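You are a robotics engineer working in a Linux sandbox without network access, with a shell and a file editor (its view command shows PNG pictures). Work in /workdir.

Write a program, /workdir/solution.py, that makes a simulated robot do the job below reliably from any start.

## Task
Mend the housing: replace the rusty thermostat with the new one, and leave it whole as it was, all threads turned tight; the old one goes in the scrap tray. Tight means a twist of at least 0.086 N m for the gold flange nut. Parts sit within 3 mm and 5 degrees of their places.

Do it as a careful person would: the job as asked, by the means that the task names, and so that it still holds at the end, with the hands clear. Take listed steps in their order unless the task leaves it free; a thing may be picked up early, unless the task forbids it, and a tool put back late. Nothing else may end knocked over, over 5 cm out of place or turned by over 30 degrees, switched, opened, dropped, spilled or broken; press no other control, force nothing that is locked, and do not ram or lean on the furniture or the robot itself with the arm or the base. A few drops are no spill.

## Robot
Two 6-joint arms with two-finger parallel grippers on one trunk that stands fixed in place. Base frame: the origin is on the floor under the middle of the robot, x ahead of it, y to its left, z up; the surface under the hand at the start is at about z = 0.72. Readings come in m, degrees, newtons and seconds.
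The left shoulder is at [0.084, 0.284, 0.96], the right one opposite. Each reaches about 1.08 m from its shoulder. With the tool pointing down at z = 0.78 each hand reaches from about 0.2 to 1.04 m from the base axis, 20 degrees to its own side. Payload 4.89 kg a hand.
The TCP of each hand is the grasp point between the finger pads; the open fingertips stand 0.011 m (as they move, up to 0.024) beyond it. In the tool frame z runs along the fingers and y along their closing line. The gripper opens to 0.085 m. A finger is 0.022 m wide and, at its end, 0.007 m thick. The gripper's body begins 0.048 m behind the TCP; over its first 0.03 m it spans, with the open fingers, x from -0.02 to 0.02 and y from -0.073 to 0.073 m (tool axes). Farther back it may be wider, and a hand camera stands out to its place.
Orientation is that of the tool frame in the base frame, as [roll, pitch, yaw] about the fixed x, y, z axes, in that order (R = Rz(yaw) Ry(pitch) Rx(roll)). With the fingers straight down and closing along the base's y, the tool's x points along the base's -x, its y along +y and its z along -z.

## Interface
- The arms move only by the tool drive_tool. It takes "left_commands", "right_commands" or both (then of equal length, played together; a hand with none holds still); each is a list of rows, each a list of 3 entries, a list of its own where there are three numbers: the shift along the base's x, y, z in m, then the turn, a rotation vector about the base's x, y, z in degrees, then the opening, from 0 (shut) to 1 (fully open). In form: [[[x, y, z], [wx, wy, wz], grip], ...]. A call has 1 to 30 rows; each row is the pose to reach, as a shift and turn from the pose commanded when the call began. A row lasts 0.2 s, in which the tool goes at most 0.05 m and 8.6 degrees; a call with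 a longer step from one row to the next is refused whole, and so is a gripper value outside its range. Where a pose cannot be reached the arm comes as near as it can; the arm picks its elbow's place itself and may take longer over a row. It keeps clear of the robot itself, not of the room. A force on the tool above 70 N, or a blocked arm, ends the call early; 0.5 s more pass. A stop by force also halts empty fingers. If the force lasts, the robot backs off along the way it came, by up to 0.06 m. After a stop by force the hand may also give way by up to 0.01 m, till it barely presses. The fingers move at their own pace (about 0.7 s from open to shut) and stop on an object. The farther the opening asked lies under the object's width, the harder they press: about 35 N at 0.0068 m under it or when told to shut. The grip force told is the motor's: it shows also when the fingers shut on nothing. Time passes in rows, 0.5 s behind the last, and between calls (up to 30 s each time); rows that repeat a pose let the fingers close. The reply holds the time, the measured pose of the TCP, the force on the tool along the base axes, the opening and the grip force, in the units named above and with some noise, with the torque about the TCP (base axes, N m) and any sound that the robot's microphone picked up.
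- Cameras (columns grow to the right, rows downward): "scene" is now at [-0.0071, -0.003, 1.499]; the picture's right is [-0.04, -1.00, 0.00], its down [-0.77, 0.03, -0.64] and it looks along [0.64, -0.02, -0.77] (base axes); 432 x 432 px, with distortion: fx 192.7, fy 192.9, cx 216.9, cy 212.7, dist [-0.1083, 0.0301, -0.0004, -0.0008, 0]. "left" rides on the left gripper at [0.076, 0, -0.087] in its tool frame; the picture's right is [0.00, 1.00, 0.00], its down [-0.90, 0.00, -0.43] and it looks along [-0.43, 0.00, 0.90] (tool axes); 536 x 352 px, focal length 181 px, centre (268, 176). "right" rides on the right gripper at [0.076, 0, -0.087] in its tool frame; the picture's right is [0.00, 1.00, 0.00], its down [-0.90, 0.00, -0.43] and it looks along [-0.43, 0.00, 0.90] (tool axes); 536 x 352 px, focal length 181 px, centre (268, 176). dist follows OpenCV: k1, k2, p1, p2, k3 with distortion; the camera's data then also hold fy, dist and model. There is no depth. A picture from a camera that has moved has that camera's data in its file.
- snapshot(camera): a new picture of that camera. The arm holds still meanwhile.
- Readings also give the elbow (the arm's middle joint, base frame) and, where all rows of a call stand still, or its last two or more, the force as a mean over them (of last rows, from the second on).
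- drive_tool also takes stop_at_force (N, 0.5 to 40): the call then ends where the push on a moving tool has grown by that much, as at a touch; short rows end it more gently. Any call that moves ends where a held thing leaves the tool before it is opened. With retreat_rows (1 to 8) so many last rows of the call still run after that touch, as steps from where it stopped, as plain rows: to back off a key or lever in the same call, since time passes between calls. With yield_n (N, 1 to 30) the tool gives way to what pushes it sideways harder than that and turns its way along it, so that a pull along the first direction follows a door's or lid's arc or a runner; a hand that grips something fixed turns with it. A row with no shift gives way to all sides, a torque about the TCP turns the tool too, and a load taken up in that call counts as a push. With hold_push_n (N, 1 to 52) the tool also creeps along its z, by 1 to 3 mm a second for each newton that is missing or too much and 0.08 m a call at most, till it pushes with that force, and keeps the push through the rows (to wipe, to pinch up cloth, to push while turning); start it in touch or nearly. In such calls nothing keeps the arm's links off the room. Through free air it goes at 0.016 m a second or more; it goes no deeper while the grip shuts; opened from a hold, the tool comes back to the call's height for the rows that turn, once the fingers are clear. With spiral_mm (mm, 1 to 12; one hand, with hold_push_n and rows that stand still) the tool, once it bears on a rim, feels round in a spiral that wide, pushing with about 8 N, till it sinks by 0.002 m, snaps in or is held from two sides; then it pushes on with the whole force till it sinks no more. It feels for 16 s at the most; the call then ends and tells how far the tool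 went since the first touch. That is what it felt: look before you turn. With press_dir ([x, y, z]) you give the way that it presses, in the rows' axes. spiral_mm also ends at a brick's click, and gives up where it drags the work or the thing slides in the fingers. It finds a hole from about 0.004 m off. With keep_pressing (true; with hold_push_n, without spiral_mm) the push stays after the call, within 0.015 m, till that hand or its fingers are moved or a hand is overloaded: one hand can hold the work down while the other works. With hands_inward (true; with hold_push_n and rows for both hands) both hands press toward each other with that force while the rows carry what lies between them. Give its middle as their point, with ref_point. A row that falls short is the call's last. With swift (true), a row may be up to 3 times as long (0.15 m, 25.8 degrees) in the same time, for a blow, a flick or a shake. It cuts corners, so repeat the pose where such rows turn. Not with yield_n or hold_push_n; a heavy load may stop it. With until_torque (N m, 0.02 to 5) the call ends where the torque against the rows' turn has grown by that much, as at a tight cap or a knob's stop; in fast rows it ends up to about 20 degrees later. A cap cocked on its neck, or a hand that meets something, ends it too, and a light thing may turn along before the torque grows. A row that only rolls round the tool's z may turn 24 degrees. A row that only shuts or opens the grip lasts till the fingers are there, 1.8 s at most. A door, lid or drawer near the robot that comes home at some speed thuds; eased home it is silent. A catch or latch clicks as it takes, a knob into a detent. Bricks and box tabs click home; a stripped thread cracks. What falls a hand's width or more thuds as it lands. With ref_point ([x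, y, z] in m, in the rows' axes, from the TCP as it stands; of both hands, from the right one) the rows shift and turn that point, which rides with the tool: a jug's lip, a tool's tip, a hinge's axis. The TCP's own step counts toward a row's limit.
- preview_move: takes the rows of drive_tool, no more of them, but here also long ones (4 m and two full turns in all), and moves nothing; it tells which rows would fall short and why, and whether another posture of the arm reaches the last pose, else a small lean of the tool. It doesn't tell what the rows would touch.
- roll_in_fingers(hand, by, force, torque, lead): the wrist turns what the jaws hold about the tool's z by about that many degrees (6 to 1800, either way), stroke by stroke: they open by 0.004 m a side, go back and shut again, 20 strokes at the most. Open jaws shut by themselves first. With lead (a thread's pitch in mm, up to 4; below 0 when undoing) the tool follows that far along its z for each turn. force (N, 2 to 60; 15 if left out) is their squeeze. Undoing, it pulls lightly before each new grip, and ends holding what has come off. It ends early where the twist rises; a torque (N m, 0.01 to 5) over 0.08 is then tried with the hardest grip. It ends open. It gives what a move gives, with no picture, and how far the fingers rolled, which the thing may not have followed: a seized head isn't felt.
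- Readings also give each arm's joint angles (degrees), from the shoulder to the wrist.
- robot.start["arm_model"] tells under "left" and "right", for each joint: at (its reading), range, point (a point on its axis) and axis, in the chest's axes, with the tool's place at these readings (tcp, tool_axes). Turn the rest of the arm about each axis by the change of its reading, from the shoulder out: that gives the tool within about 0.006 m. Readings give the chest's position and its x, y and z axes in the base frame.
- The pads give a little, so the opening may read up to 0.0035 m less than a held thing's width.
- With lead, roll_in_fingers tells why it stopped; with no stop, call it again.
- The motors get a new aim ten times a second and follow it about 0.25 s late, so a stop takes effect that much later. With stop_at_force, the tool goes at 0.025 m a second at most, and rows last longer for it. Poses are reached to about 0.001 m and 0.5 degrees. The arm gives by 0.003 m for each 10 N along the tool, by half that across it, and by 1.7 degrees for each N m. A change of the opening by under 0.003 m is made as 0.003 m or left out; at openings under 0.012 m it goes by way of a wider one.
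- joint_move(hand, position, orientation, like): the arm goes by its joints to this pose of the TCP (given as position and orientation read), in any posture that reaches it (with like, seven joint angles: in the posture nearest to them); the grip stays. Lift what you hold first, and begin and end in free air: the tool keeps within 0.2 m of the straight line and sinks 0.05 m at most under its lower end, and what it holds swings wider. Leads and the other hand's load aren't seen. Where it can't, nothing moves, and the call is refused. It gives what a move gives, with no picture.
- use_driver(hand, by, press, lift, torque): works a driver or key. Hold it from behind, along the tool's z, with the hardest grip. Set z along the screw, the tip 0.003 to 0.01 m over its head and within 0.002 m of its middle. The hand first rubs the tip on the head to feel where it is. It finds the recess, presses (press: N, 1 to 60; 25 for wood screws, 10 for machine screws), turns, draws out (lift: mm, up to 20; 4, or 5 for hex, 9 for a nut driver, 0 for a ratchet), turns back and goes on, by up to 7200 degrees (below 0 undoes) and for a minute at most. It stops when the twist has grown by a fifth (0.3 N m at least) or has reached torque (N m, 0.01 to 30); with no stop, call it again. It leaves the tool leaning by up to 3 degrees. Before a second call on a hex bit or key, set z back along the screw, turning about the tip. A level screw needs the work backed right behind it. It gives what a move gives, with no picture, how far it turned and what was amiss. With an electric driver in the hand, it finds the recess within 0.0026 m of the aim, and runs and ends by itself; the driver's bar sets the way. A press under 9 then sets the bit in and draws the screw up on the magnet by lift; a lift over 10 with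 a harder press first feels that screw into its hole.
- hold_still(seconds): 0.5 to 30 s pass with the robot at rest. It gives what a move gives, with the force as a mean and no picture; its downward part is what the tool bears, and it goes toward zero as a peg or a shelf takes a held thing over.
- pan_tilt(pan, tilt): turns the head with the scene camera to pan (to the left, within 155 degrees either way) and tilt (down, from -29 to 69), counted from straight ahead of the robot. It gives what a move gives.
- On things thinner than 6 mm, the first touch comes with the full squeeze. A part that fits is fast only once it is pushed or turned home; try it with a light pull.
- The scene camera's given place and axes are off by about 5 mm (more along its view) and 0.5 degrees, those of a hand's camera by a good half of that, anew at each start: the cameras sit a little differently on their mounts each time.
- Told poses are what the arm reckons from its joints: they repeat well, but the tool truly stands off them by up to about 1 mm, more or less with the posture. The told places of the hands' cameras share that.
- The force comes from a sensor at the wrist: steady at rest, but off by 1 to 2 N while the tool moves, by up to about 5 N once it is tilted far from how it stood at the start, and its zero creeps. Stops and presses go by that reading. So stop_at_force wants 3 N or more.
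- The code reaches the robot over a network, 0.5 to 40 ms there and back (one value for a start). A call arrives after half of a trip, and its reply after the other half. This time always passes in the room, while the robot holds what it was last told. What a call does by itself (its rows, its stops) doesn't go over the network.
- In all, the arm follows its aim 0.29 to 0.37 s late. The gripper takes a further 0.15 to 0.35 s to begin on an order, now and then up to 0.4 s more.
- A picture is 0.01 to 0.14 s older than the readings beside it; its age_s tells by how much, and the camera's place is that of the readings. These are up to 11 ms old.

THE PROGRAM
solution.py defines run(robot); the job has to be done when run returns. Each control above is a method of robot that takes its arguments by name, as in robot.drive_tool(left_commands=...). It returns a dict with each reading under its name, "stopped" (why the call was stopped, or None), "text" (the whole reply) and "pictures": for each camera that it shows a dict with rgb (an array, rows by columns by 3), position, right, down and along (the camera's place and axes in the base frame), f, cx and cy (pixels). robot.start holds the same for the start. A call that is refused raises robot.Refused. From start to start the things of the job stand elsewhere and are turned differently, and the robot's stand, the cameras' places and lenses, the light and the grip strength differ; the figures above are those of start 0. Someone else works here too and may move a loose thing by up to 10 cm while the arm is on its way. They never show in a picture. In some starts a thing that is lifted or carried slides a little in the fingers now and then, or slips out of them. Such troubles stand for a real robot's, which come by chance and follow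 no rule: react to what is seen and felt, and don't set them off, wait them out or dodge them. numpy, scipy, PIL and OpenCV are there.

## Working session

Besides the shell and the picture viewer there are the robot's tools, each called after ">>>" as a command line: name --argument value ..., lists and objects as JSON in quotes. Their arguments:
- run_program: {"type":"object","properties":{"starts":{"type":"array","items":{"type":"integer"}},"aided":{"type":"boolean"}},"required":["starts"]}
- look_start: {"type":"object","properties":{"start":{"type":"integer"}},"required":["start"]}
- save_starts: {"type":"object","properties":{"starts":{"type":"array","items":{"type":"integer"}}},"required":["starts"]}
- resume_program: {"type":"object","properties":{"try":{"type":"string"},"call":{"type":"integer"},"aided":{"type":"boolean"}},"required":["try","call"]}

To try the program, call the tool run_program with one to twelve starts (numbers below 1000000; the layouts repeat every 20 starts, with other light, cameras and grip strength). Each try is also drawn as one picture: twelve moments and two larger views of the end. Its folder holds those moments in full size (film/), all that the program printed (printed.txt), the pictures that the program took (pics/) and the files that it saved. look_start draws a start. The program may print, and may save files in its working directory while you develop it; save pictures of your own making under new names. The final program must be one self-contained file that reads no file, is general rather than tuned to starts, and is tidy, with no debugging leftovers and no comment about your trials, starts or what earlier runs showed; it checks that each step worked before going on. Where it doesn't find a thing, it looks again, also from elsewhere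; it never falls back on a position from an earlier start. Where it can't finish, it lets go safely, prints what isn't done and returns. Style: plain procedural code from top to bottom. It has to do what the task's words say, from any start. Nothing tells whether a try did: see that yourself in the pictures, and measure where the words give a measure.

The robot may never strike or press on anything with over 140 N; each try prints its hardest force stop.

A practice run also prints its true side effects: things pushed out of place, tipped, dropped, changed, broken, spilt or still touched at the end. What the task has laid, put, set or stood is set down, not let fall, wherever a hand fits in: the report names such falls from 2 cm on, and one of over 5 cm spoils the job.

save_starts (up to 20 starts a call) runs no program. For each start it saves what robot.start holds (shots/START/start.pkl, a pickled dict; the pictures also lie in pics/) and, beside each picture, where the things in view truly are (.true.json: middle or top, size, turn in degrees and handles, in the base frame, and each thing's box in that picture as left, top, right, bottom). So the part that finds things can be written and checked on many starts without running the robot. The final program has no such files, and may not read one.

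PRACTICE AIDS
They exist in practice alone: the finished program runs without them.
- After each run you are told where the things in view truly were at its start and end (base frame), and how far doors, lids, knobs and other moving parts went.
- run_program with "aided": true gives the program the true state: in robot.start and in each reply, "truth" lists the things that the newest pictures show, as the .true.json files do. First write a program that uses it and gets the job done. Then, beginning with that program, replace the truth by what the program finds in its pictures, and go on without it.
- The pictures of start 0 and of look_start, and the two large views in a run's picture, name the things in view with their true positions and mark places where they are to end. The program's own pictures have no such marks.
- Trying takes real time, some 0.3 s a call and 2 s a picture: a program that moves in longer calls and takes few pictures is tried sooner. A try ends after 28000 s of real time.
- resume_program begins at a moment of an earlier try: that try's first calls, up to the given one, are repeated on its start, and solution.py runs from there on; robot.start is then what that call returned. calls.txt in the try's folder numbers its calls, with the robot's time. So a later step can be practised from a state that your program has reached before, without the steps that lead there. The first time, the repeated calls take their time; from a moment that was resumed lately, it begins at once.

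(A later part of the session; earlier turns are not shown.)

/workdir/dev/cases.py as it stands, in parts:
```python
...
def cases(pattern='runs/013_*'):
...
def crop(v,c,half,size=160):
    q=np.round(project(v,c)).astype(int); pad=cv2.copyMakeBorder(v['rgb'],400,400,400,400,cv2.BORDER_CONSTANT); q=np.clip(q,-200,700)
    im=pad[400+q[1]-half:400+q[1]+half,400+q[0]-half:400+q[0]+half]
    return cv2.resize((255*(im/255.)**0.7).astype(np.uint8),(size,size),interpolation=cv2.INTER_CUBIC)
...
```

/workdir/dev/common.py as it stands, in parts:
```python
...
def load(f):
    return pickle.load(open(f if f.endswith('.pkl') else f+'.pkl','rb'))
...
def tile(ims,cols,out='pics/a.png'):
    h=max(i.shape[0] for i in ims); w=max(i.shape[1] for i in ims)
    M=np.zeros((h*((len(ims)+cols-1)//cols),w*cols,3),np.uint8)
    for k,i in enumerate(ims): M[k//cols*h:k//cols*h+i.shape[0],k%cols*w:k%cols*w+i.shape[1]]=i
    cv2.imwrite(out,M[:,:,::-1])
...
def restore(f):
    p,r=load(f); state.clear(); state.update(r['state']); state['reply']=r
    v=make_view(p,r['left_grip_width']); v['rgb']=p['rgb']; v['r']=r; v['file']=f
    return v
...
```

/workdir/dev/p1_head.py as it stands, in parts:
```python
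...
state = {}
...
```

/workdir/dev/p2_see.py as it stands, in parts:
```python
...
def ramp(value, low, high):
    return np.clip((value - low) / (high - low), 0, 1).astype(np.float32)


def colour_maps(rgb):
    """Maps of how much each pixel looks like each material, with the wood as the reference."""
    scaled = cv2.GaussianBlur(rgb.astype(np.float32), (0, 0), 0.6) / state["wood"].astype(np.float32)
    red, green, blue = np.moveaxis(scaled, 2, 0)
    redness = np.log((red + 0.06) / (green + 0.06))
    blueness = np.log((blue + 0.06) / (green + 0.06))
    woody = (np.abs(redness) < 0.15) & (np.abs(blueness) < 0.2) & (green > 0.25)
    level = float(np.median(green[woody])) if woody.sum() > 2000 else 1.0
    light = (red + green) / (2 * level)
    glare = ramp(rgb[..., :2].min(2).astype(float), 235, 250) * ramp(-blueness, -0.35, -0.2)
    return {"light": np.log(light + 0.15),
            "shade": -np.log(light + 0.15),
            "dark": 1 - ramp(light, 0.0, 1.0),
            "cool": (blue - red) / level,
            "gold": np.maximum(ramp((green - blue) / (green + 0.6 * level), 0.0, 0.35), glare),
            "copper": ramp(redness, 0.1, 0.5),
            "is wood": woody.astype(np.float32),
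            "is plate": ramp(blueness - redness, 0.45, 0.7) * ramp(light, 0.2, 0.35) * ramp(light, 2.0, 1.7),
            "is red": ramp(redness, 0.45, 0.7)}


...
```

View /workdir/pics/a.png

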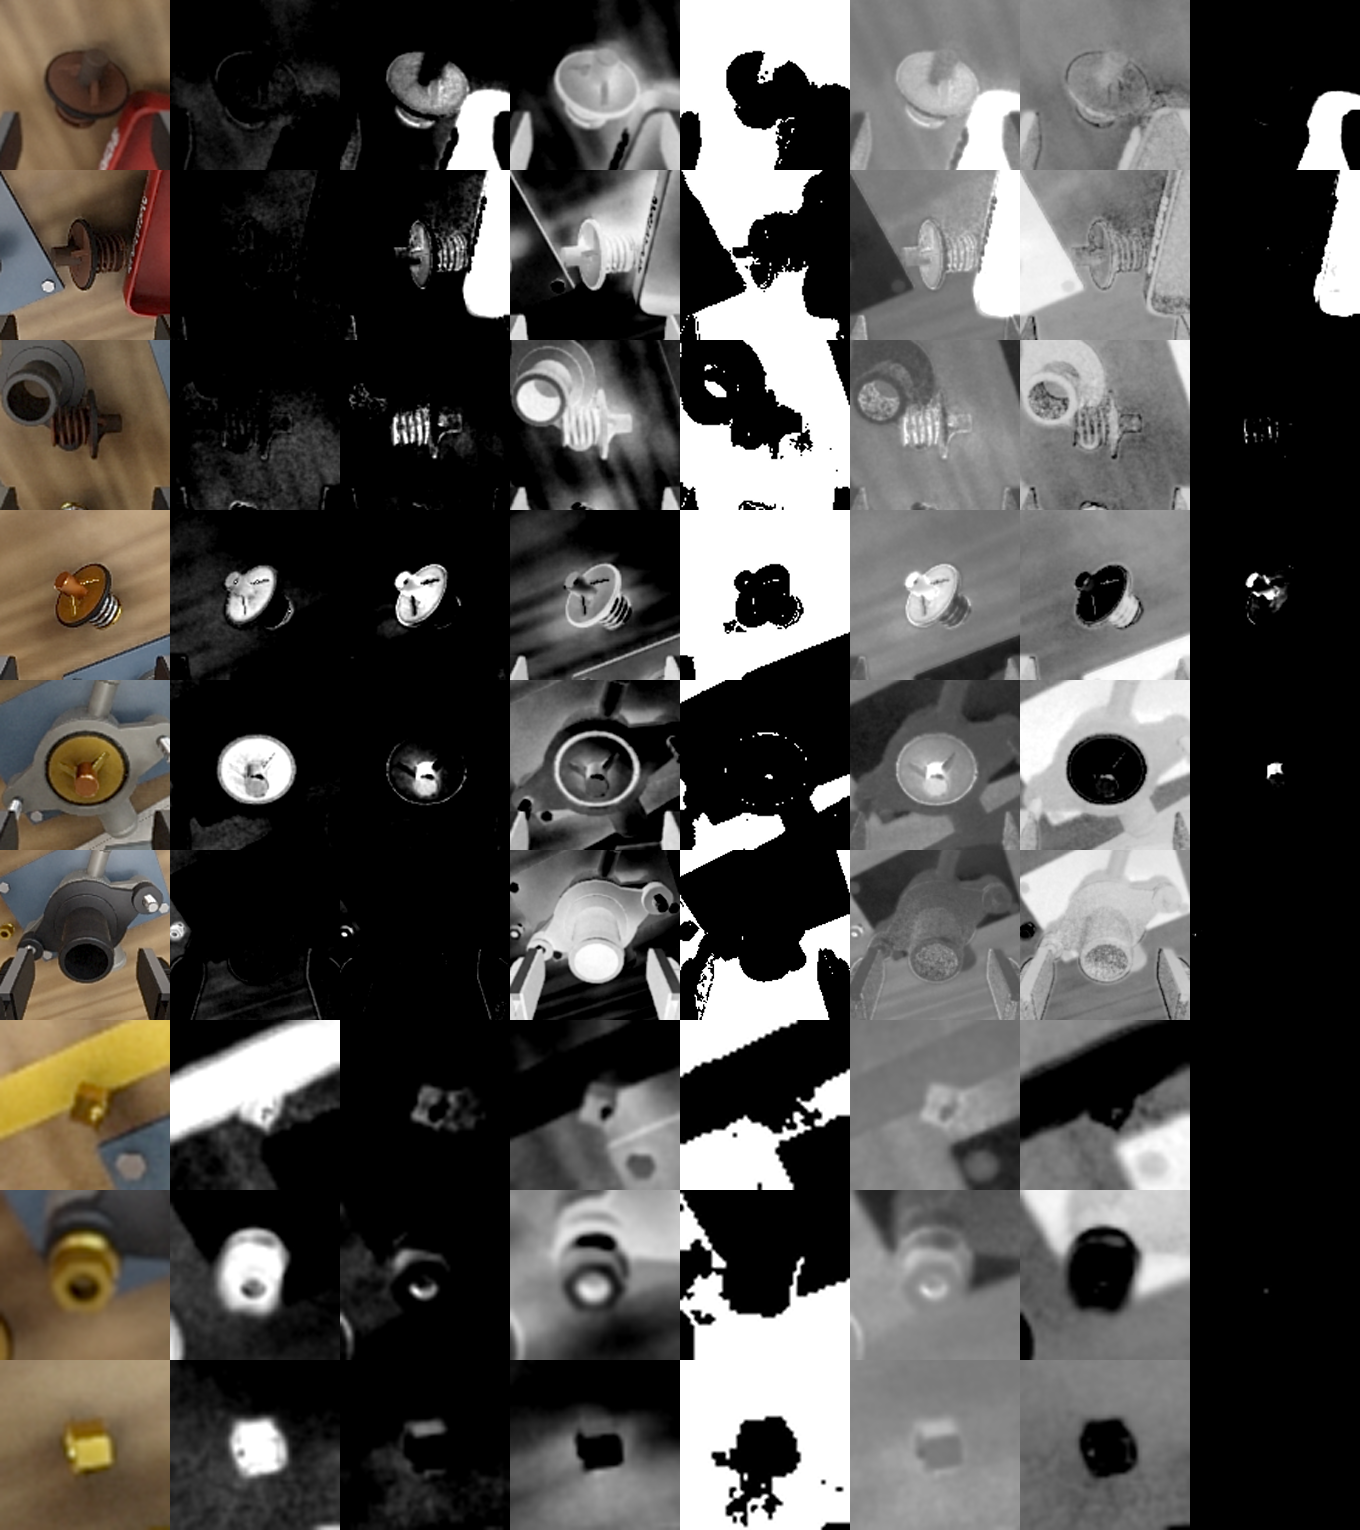

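```bash
cd /workdir && cat dev/build.sh dev/tail.py dev/common.py dev/cases.py dev/drops.py && ls runs | tail -30 && ls shots | head -30
```

```text
#!/bin/bash
cd /workdir
cat dev/p1_head.py dev/p2_see.py dev/p3_move.py dev/p4_job.py > solution.py
if [ "$1" != final ]; then
  echo; [ -n "$2" ] && cat $2 >> solution.py
  echo 'TRACE = ["spot_housing", "spot_tray", "free_spot", "recognise", "locate", "old_thermostat_yaw"]' >> solution.py
  cat dev/tail.py >> solution.py
fi
python3 -c "import ast;ast.parse(open('solution.py').read())" && wc -l solution.py


# ---- development logging
import inspect as _inspect, pickle
np.set_printoptions(precision=4, suppress=True, linewidth=200)
_real_run = run
_L = {"n": 0, "calls": 0, "f": None, "truth": {}}
def _where():
    return ">".join(f.function for f in _inspect.stack()[::-1] if f.filename == __file__ and not f.function.startswith(("_", "<"))
                    and f.function not in ("run", "mend", "drive", "move", "call"))
def _log(*a):
    print(*a, file=_L["f"], flush=True)
class _Spy:
    def __init__(s, robot): s.r = robot; s.start = robot.start; s.Refused = robot.Refused
    def __getattr__(s, name):
        def call(**kw):
            r = getattr(s.r, name)(**kw); _L["calls"] += 1; w = _where()
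            if name == "snapshot":
                _L["n"] += 1; tr = r.get("truth", [])
                meta = {k: v for k, v in state["reply"].items() if k not in ("pictures", "truth")}
                meta.update(truth=tr, where=w, state={k: v for k, v in state.items() if k not in ("robot", "reply", "overview")})
                pickle.dump((r["pictures"][kw["camera"]], meta), open("v%03d.pkl" % _L["n"], "wb"))
                ts = []
                for t in tr:
                    if "centre" in t and any(k in t["name"] for k in ("nut", "therm", "outlet", "tray")):
                        key = (t["name"], tuple(t["centre"]), t["yaw"], t["tilt"])
                        if key not in _L["truth"]:
                            _L["truth"][key] = 1; ts.append("%s %s y%.0f t%d z%.3f" % (t["name"], t["centre"], t["yaw"], t["tilt"], t["foot_top_z"][0]))
                _log("#%d PIC v%03d %s held=%s" % (_L["calls"], _L["n"], w, state["held"]), "; ".join(ts))
            else:
                o = r["left_orientation"]
                extra = [l for l in r["text"].split("\n") if "sound" in l or "heard" in l]
                _log("#%d t%.1f %s" % (_L["calls"], r["time"], w), r["left_position"], "y%.1f" % wrap(o[2] - 180), "F", r["left_contact_force"], "Tz", r["left_ft_torque"][2],
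                     "w", r["left_grip_width"], "g", r["left_grip_force"], ("STOP " + r["stopped"].replace("the force on the tool changed by as much as was asked", "force")) if r["stopped"] else "", extra or "")
            return r
        return call
def _traced(fn):
    def _inner(*a, **k):
        out = fn(*a, **k)
        def show(x):
            if isinstance(x, tuple) and len(x) == 2 and getattr(x[1], "shape", None) == (3, 3):
                return "%s y%.1f t%.1f" % (x[0], yaw_of(x[1]), tilt_of(x[1]))
            if isinstance(x, (tuple, list)): return "(" + ", ".join(show(i) for i in x) + ")"
            return "view" if isinstance(x, dict) else "%.3f" % x if isinstance(x, float) else str(x)
        _log("   =", fn.__name__, a[0] if a and isinstance(a[0], str) else "", show(out))
        return out
    return _inner
for _name in TRACE:
    globals()[_name] = _traced(globals()[_name])
def run(robot):
    _L["f"] = open("log.txt", "w")
    try:
        _real_run(_Spy(robot))
    finally:
        _log("END", {k: v for k, v in state.items() if k in ("mount", "bench", "studs")})
        print("t", state["reply"]["time"], "calls", _L["calls"], "pics", _L["n"])
import pickle,glob,sys,time,os
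exec(open('/workdir/dev/p1_head.py').read()); exec(open('/workdir/dev/p2_see.py').read())
np.set_printoptions(precision=2,suppress=True,linewidth=200)
def load(f):
    return pickle.load(open(f if f.endswith('.pkl') else f+'.pkl','rb'))
def V(f,w=0.085):
    p,r=load(f); v=make_view(p,r.get('left_grip_width',w)); v['rgb']=p['rgb']; v['r']=r; return v
def truth(r,name): return [t for t in r['truth'] if t['name']==name and 'centre' in t]
def overlay(v,layers,pose,half=60,sc=4,centre=None,gamma=0.7):
    c=np.round(project(v,pose[0] if centre is None else centre)).astype(int)
    pad=cv2.copyMakeBorder(v['rgb'],400,400,400,400,cv2.BORDER_CONSTANT); c=np.clip(c,-200,700)
    im=pad[400+c[1]-half:400+c[1]+half,400+c[0]-half:400+c[0]+half]
    im=cv2.resize((255*(im/255.)**gamma).astype(np.uint8),None,fx=sc,fy=sc,interpolation=cv2.INTER_CUBIC)
    for L,col in zip(layers,[(0,255,0),(255,0,255),(0,255,255),(255,0,0)]):
        e=find_edges(v,L,pose,1.5)
        if e is None: continue
        for q in project(v,place(pose,e[0])):
            q=(q-(c-half)+0.5)*sc-0.5
            cv2.circle(im,(int(round(q[0])),int(round(q[1]))),0 if sc<4 else 1,col,-1)
    return im
def tile(ims,cols,out='pics/a.png'):
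    h=max(i.shape[0] for i in ims); w=max(i.shape[1] for i in ims)
    M=np.zeros((h*((len(ims)+cols-1)//cols),w*cols,3),np.uint8)
    for k,i in enumerate(ims): M[k//cols*h:k//cols*h+i.shape[0],k%cols*w:k%cols*w+i.shape[1]]=i
    cv2.imwrite(out,M[:,:,::-1])
exec(open('/workdir/dev/p3_move.py').read()); exec(open('/workdir/dev/p4_job.py').read())
NAMES={'first nut':'gold flange nut','second nut':'gold flange nut','outlet':'coolant outlet','old thermostat':'rusty thermostat','new thermostat':'new thermostat'}
def restore(f):
    p,r=load(f); state.clear(); state.update(r['state']); state['reply']=r
    v=make_view(p,r['left_grip_width']); v['rgb']=p['rgb']; v['r']=r; v['file']=f
    return v
def pics(pattern,where=None,held=None):
    for f in sorted(glob.glob(pattern)):
        r=load(f)[1]
        if (where is None or any(w in r['where'] for w in where.split('|'))) and (held is None or (r['state']['held'] or '').endswith(held)): yield f
from common import *
import re
def cases(pattern='runs/013_*'):
    out=[]
    for d in sorted(glob.glob(pattern)):
        L=open(d+'/log.txt').read().split('\n')
        for k,l in enumerate(L):
            m=re.match(r'\s+LIES (\w+ ?\w*) \[(.*?)\] tilt (\d+) yaw (\S+) from',l)
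            if not m: continue
            pick=lambda ls:[d+'/'+re.search(r'PIC (v\d+)',x).group(1)+'.pkl' for x in ls if ' PIC ' in x]
            far,near=pick(L[:k])[-4:],pick(L[k:])[:4]
            r=load(far[-1])[1]; H=r['state']['housing']
            c=place(H,np.array(m.group(2).split(),float))
            out.append(dict(run=d[-7:],name=m.group(1).strip(),centre=c,rel=np.array(m.group(2).split(),float),tilt=int(m.group(3)),yaw=float(m.group(4)),far=far,near=near))
    return out
def crop(v,c,half,size=160):
    q=np.round(project(v,c)).astype(int); pad=cv2.copyMakeBorder(v['rgb'],400,400,400,400,cv2.BORDER_CONSTANT); q=np.clip(q,-200,700)
    im=pad[400+q[1]-half:400+q[1]+half,400+q[0]-half:400+q[0]+half]
    return cv2.resize((255*(im/255.)**0.7).astype(np.uint8),(size,size),interpolation=cv2.INTER_CUBIC)
if __name__=='__main__':
    C=cases(); ims=[]
    sel=[c for c in C if c['tilt']>20 and 'nut' not in c['name']]+[c for c in C if c['tilt']>20 and 'nut' in c['name']][:5]
    for c in sel:
        print(c['run'],c['name'],c['tilt'],c['yaw'])
        for f in c['near']: ims.append(crop(restore(f),c['centre'],{'nut':16,'outlet':70,'thermostat':42}[c['name'].split()[-1]],190))
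    tile(ims,8)


# ---- practice only: let parts fall on the way, and photograph them
_rng = {}
_plain_drive = drive
def drive(rows, **options):
    if state["held"] and _rng.get("left") is not None:
        at = state["aim"][0]
        for i, row in enumerate(rows):
            _rng["left"] -= np.linalg.norm(row[0] - at)
            at = row[0]
            if _rng["left"] < 0:
                name, _rng["left"], wide = state["held"], None, width() + 0.008
                state["held"] = None
                _log("   DROP", name, "at", row[0] - on_housing())
                _plain_drive(rows[:max(i - 1, 0)] + [(r[0], r[1], wide) for r in (rows + rows[-1:] * 3)[max(i - 1, 0):i + 3]])
                move(opening=0.0)
                raise Slipped(name)
    return _plain_drive(rows, **options)

def _photos(name):
    where = hand()[0]
    move(at_height(where, state["bench"] + 0.15), opening=0.06)
    for yaw in (-135, -45, 45, 135):
        look_from(at_height(where, state["bench"] + 0.15), WRIST_MIDDLE + yaw)
    tr = {"first nut": "gold flange nut", "second nut": "gold flange nut", "outlet": "coolant outlet", "old thermostat": "rusty thermostat", "new thermostat": "new thermostat"}[name]
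    seen = []
    for k in range(_L["n"] - 3, _L["n"] + 1):
        seen += [t for t in pickle.load(open("v%03d.pkl" % k, "rb"))[1]["truth"] if t["name"] == tr and "centre" in t]
    seen = [t for t in seen if all(gap(t["centre"], p[0]) > 0.005 for o, p in state["places"].items() if o != name)]
    if name == "first nut" and 1 not in state["studs"]:
        seen = [t for t in seen if gap(t["centre"], on_housing(STUD_OFFSET)) > 0.005]
    if seen:
        t = min(seen, key=lambda t: gap(t["centre"], where))
        _log("   LIES", name, (np.array(t["centre"]) - on_housing()) @ state["housing"][1], "tilt", t["tilt"], "yaw", t["yaw"], "from", (where - on_housing()) @ state["housing"][1])
        z = 0.135 if gap(t["centre"], on_housing()) < 0.13 else 0.085
        for yaw in (-135, -45, 45, 135):
            look_from(at_height(t["centre"], state["bench"] + z), WRIST_MIDDLE + yaw)
        state["places"][name] = at_height(t["centre"], state["bench"]), spin(t["yaw"])
    else:
        _log("   LIES", name, "unseen")

def _try(name, get, put, length):
    try:
        _rng["left"] = length
        get()
        put()
        return True
    except Slipped:
        state["held"] = None
        _photos(name)
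    except Unfinished as e:
        _log("   gave up", e)
        stand_clear()
    _rng["left"] = None
    return False

def mend():
    g = np.random.default_rng(int(abs(hand()[0][0]) * 1e4 + abs(hand("right")[0][1]) * 1e7))
    park_right_hand()
    find_housing()
    state["places"]["new thermostat"] = search("new thermostat", measure_housing())
    early = g.random() < 0.6
    for name, side in NUTS:
        _try(name, lambda: unscrew(name, side), lambda: lay_down(name), g.uniform(0.005, 0.09) if early else None)
    overview()
    if not _try("outlet", lambda: lift_out("outlet", FLANGE_HEIGHT), lambda: lay_down("outlet"), g.uniform(0.03, 0.13) if g.random() < 0.35 else None):
        return
    state["tray"] = locate_tray()
    _try("old thermostat", lambda: lift_out("old thermostat", THERMOSTAT_SEAT_HEIGHT), scrap, g.uniform(0.04, 0.22))
    for name, z in (("new thermostat", 0.028), ("outlet", 0.06)) + (() if early else (("first nut", 0.08), ("second nut", 0.08))):
        far = gap(state["places"][name][0], on_housing())
        _try(name, lambda: fetch(name), lambda: carry((on_housing(z=0.098), state["housing"][1])), g.uniform(0.08, 0.09 + far - (0.05 if "nut" in name else 0)))
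010_start5
010_start6
010_start7
010_start8
010_start9
011_start9
012_start13
012_start14
012_start15
012_start16
012_start17
012_start18
012_start19
012_start20
012_start21
012_start22
012_start23
012_start24
013_start25
013_start26
013_start27
013_start28
013_start29
013_start30
013_start31
013_start32
013_start33
013_start34
013_start35
013_start36
0
1
10
11
12
13
14
15
16
17
18
19
2
3
4
5
6
7
8
9
```

View /workdir/start0/pics/000_scene.png

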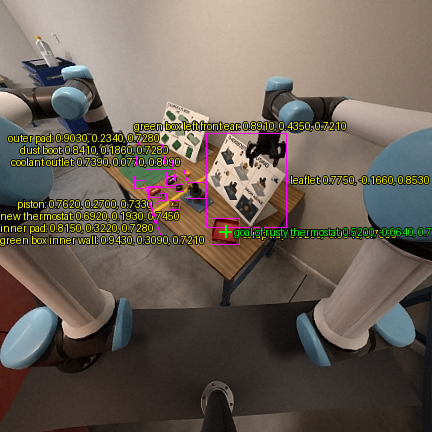

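```bash
cd /workdir && cat > dev/t14.py <<'E'
from common import *
import json
ims=[]
for d in sorted(glob.glob('runs/012_*'))+sorted(glob.glob('runs/010_*')):
    fs=sorted(glob.glob(d+'/v*.pkl'))
    v=restore(fs[5]); H=state['housing']
    seen={}
    for f in fs[:8]:
        for t in load(f)[1]['truth']:
            if 'centre' in t: seen[t['name']]=t
    o=[]
    for n,t in seen.items():
        rel=(np.array(t['centre'])-H[0])@H[1]
        if np.hypot(*rel[:2])<0.30 and np.hypot(*rel[:2])>0.06: o.append('%s(%.0f,%.0f,%.0f)'%(n[:12],*(rel*1000)))
    print(d[-7:],H[0],' '.join(o))
    if len(ims)<6: ims.append(restore(fs[1])['rgb'])
for n,t in seen.items(): print(n,t.get('size'),t.get('foot_top_z'),t.get('yaw'),t.get('tilt'))
tile(ims,3)
E
python3 dev/t14.py
```

```text
start13 [0.63 0.04 0.72] new thermost(-17,167,25) gold flange (-88,99,5) dust boot(150,5,8) piston(153,121,13) scrap tray(-201,67,15) outer pad(227,-5,8) grease tub(195,-110,12) inner pad(227,120,8)
start14 [0.7  0.11 0.72] new thermost(-117,175,24) gold flange (-131,6,4) leaflet(-122,-209,132) scrap tray(-245,45,14) dust boot(147,5,7) piston(152,120,12) outer pad(226,-6,7) grease tub(194,-109,11) inner pad(226,120,7)
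start15 [0.7  0.04 0.72] new thermost(-132,20,25) gold flange (-128,110,5) piston(152,120,13) dust boot(148,5,8) scrap tray(-268,-44,15) inner pad(226,120,8) outer pad(227,-5,8) grease tub(194,-110,12)
start16 [0.67 0.01 0.72] new thermost(-100,116,25) gold flange (-131,1,5) piston(154,118,13) dust boot(149,4,8) inner pad(228,119,8) outer pad(227,-6,8) scrap tray(-241,80,15) grease tub(194,-112,12)
start17 [0.67 0.01 0.72] new thermost(-107,158,25) gold flange (-125,40,5) piston(154,118,13) dust boot(149,4,8) inner pad(228,119,8) scrap tray(-177,-65,15) outer pad(227,-7,8) grease tub(194,-112,12)
start18 [0.74 0.08 0.72] new thermost(-108,97,24) gold flange (-130,6,4) scrap tray(-276,75,14) leaflet(-163,-213,132) piston(153,121,12) dust boot(149,6,7) outer pad(227,-4,7) grease tub(196,-110,11) inner pad(227,120,7)
start19 [0.74 0.08 0.72] new thermost(-55,125,25) gold flange (39,124,5) scrap tray(-204,37,15) piston(153,120,13) dust boot(149,5,8) outer pad(227,-5,8) grease tub(195,-111,12) inner pad(227,119,8)
start20 [0.74 0.08 0.72] new thermost(48,115,25) gold flange (-130,5,5) scrap tray(-255,54,15) leaflet(-146,-198,133) piston(152,120,13) dust boot(149,5,8) outer pad(227,-4,8) grease tub(195,-110,12) inner pad(226,120,8)
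start21 [0.77 0.11 0.72] new thermost(-167,-9,24) gold flange (-108,79,4) scrap tray(-296,29,14) leaflet(-127,-253,132) piston(152,120,12) dust boot(148,5,7) outer pad(226,-4,7) grease tub(195,-109,11) inner pad(226,121,7)
start22 [0.67 0.15 0.72] new thermost(80,-85,25) gold flange (-98,74,5) leaflet(-129,-241,133) scrap tray(-198,34,15) dust boot(148,5,8) piston(152,120,13) grease tub(194,-110,12) outer pad(226,-5,8) inner pad(225,120,8)
start23 [0.67 0.01 0.72] new thermost(-38,119,25) gold flange (60,116,5) piston(153,119,13) dust boot(149,5,8) scrap tray(-218,86,15) inner pad(227,120,8) outer pad(227,-5,8) leaflet(-131,-226,133) grease tub(195,-111,12)
start24 [0.74 0.08 0.72] new thermost(-213,118,25) gold flange (-130,-1,5) scrap tray(-245,-15,15) piston(153,119,13) dust boot(149,4,8) leaflet(-54,-292,133) outer pad(227,-6,8) grease tub(195,-111,12) inner pad(227,119,8)
start10 [0.63 0.04 0.72] new thermost(4,131,25) gold flange (-130,-1,5) dust boot(149,5,8) leaflet(-50,-243,133) piston(152,120,13) outer pad(227,-5,8) grease tub(195,-111,12) inner pad(226,120,8) scrap tray(-267,18,15)
start11 [0.67 0.01 0.72] new thermost(-159,-30,25) gold flange (-116,43,5) piston(153,119,13) dust boot(149,5,8) scrap tray(-181,136,15) inner pad(227,120,8) outer pad(227,-5,8) leaflet(-72,-254,133) grease tub(195,-111,12)
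start12 [0.74 0.15 0.72] new thermost(-165,-53,24) gold flange (-125,38,4) dust boot(149,7,7) piston(152,122,12) outer pad(227,-3,7) grease tub(196,-108,11) inner pad(226,122,7)
_start5 [0.74 0.08 0.72] new thermost(-134,137,25) gold flange (-130,7,5) piston(153,120,13) dust boot(150,5,8) outer pad(228,-4,8) grease tub(196,-110,12) inner pad(227,120,8)
_start6 [0.67 0.08 0.72] new thermost(-137,87,25) gold flange (-130,1,5) dust boot(149,6,8) piston(153,120,13) grease tub(195,-109,12) outer pad(227,-4,8) inner pad(226,120,8)
_start7 [0.67 0.15 0.72] new thermost(19,99,25) gold flange (-130,-1,5) leaflet(-39,-260,133) scrap tray(-257,-7,15) dust boot(149,6,8) piston(153,120,13) grease tub(196,-109,12) outer pad(227,-4,8) inner pad(227,121,8)
_start8 [0.67 0.08 0.72] new thermost(-123,-34,24) gold flange (-125,57,4) dust boot(148,5,7) piston(152,119,12) scrap tray(-270,69,14) grease tub(194,-110,11) outer pad(226,-5,7) inner pad(226,119,7)
_start9 [0.7  0.11 0.72] new thermost(-175,-1,25) gold flange (-102,84,5) leaflet(-65,-201,133) dust boot(149,5,8) piston(153,120,13) outer pad(227,-6,8) grease tub(195,-110,12) inner pad(227,120,8)
new thermostat [0.052, 0.052, 0.051] [0.72, 0.771] -62.0 0
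coolant outlet [0.122, 0.068, 0.058] [0.78, 0.838] -135.0 0
gold flange nut [0.017, 0.017, 0.011] [0.72, 0.731] -15.0 0
leaflet [0.42, 0.193, 0.265] [0.72, 0.985] -128.0 0
scrap tray [0.12, 0.12, 0.03] [0.72, 0.75] -145.0 0
dust boot [0.044, 0.042, 0.016] [0.72, 0.736] 135.0 0
piston [0.034, 0.034, 0.026] [0.72, 0.746] 135.0 0
outer pad [0.088, 0.042, 0.016] [0.72, 0.736] -43.0 0
grease tub [0.036, 0.036, 0.024] [0.72, 0.744] -135.0 0
inner pad [0.088, 0.042, 0.016] [0.72, 0.736] -45.0 0
green box inner wall None None None None
green box wall top None None None None
green box front wall None None None None
green box right front ear None None None None
```

View /workdir/pics/a.png

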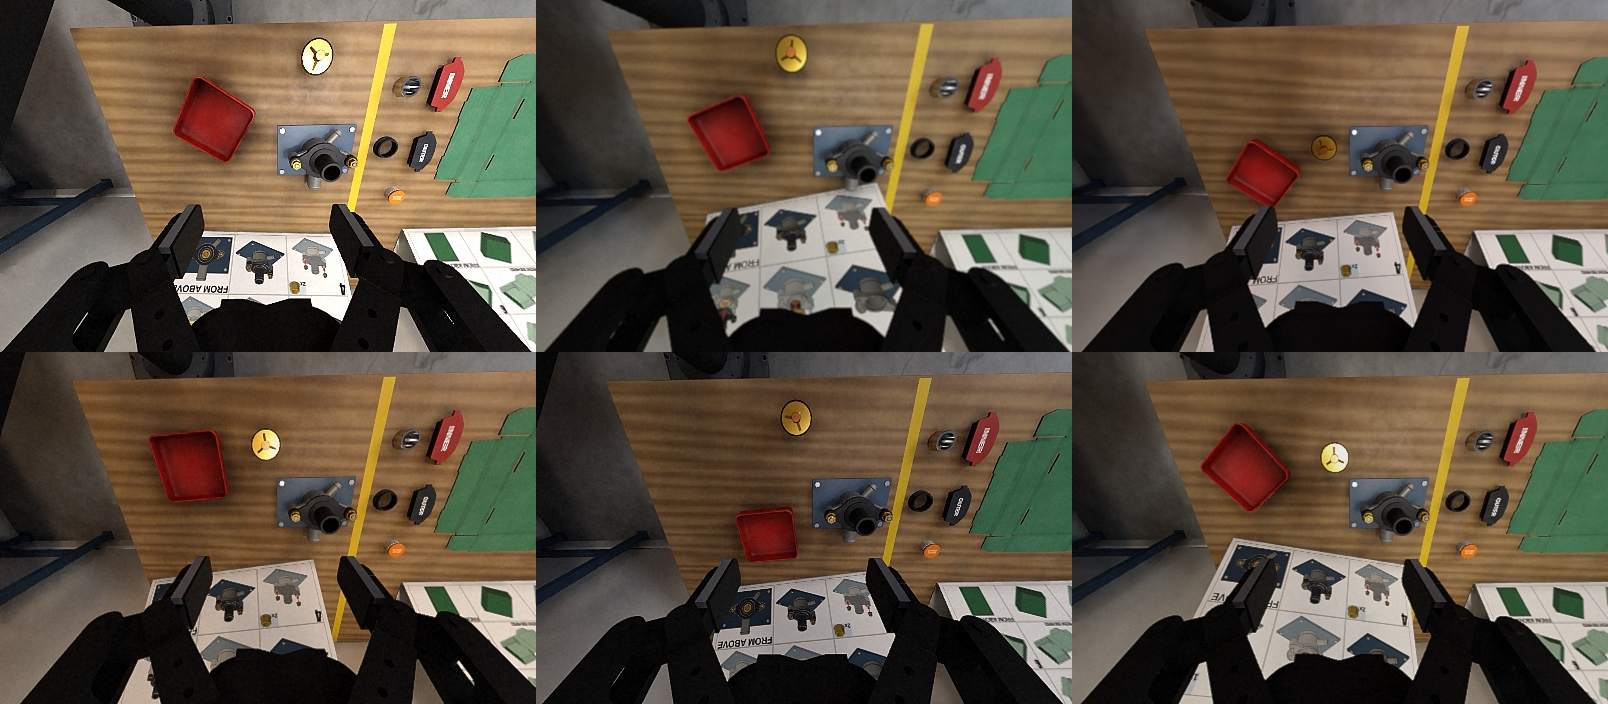

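```bash
cd /workdir && cat > dev/f1.py <<'E'
from cases import *
from scipy.ndimage import median_filter

def part_colours(rgb):
    scaled = cv2.GaussianBlur(rgb.astype(np.float32), (0, 0), 0.6) / state["wood"].astype(np.float32)
    red, green, blue = np.moveaxis(scaled, 2, 0)
    redness = np.log((red + 0.06) / (green + 0.06))
    blueness = np.log((blue + 0.06) / (green + 0.06))
    m = colour_maps(rgb)
    light = np.exp(m["light"]) - 0.15
    around = cv2.medianBlur(rgb, 41).astype(np.float32) / state["wood"].astype(np.float32)
    differs = np.abs(np.log((scaled + 0.15) / (around + 0.15))).max(2)
    return {"nut": m["gold"] * ramp(differs, 0.1, 0.3),
            "outlet": ramp(light, 0.7, 0.45) * ramp(redness, 0.2, 0.0) * (1 - m["is plate"]),
            "new thermostat": np.maximum(m["gold"], m["copper"] * (1 - m["is red"])) * ramp(light, 0.25, 0.5),
            "old thermostat": np.maximum(m["copper"] * ramp(light, 1.1, 0.8), ramp(light, 0.5, 0.25)) * (1 - m["is red"]) * ramp(redness, -0.2, 0.0),
            "redness": redness, "blueness": blueness, "lightv": light}
if __name__=='__main__':
    C=cases(); ims=[]
    for i,c in enumerate(C): print(i,c['run'],c['name'],c['tilt'],c['yaw'],c['rel']*1000)
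    g=lambda a:np.repeat((np.clip(a,0,1)*255).astype(np.uint8)[...,None],3,2)
    for c in C:
        if c['name']!=sys.argv[1] and c['name'].split()[-1]!=sys.argv[1]: continue
        for f in c['near'][::2]:
            v=restore(f); P=part_colours(v['rgb']); key='nut' if 'nut' in c['name'] else c['name']
            h={'nut':24,'outlet':80,'thermostat':50}[c['name'].split()[-1]]
            ims.append(crop(v,c['centre'],h,180)); v['rgb']=g(P[key]**(1/0.7)); ims.append(crop(v,c['centre'],h,180))
    tile(ims,8,'pics/%s.png'%sys.argv[2])
E
python3 dev/f1.py nut a; python3 dev/f1.py thermostat b >/dev/null; python3 dev/f1.py outlet c > /dev/null
```

```text
0 start25 first nut 0 -4.0 [-101.9    3.7    4. ]
1 start25 second nut 0 -18.0 [198.5  69.8   4. ]
2 start25 outlet 109 -146.0 [ 12.5 146.7  24. ]
3 start26 first nut 0 -15.0 [-99.4   1.1   4.4]
4 start26 second nut 0 -55.0 [117.7  58.1   4.4]
5 start26 outlet 0 -135.0 [-0.4  1.  88.4]
6 start27 first nut 0 -4.0 [-91.7   0.4   4.7]
7 start27 second nut 0 -6.0 [112.7   8.1   4.7]
8 start27 outlet 109 -94.0 [-82.4 152.4  24.7]
9 start28 first nut 0 105.0 [-49.5   0.1  87. ]
10 start28 second nut 101 112.0 [ 68.3 192.2   7. ]
11 start28 old thermostat 69 -137.0 [-162.4  100.8   23. ]
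12 start28 new thermostat 69 -168.0 [-111.2  -69.7   23. ]
13 start28 outlet 7 -136.0 [-17.5  77.1  33. ]
14 start29 first nut 0 -2.0 [-89.5  39.4   5. ]
15 start29 second nut 103 84.0 [49.8 64.3  8. ]
16 start29 outlet 0 -134.0 [-20.3 141.3  29. ]
17 start30 first nut 0 -15.0 [-96.3   0.8   4.9]
18 start30 second nut 96 7.0 [96.8 51.   6.9]
19 start30 outlet 0 -135.0 [-0.8  0.1 88.9]
20 start31 first nut 0 -13.0 [-107.4   35.6    4.6]
21 start31 second nut 0 -8.0 [76.6 17.1 10.6]
22 start31 old thermostat 4 -130.0 [-108.4   75.9   25.6]
23 start31 new thermostat 0 165.0 [-107.   -21.    24.6]
24 start31 outlet 0 -134.0 [-3.8 96.4 28.6]
25 start32 first nut 96 -65.0 [-168.3    0.9    7. ]
26 start32 second nut 0 81.0 [112.6 -62.7   5. ]
27 start32 old thermostat 6 -136.0 [-131.5  -16.    27. ]
28 start32 new thermostat 6 74.0 [-169.5  -55.7   27. ]
29 start32 outlet 109 -142.0 [ -6.8 176.   25. ]
30 start33 first nut 0 105.0 [-49.2   0.1  86.6]
31 start33 second nut 0 -15.0 [49.9 52.3 10.6]
32 start33 old thermostat 69 -108.0 [-111.4   28.4   22.6]
33 start33 new thermostat 69 -156.0 [-23.6 124.5  22.6]
34 start33 outlet 0 -135.0 [-281.8  -13.2   28.6]
35 start34 first nut 0 -15.0 [-109.8   21.     4.6]
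36 start34 second nut 101 74.0 [199.2  86.8   6.6]
37 start34 old thermostat 94 -158.0 [-25.  120.   25.6]
38 start34 new thermostat 0 -176.0 [-0.2  0.5 52.6]
39 start34 outlet 0 -149.0 [ 16.  161.   28.6]
40 start35 first nut 0 7.0 [-49.6  -0.9  86.2]
41 start35 second nut 0 -5.0 [50.8 -0.6 86.2]
42 start36 outlet 109 -60.0 [-68.3 146.9  24.8]
```

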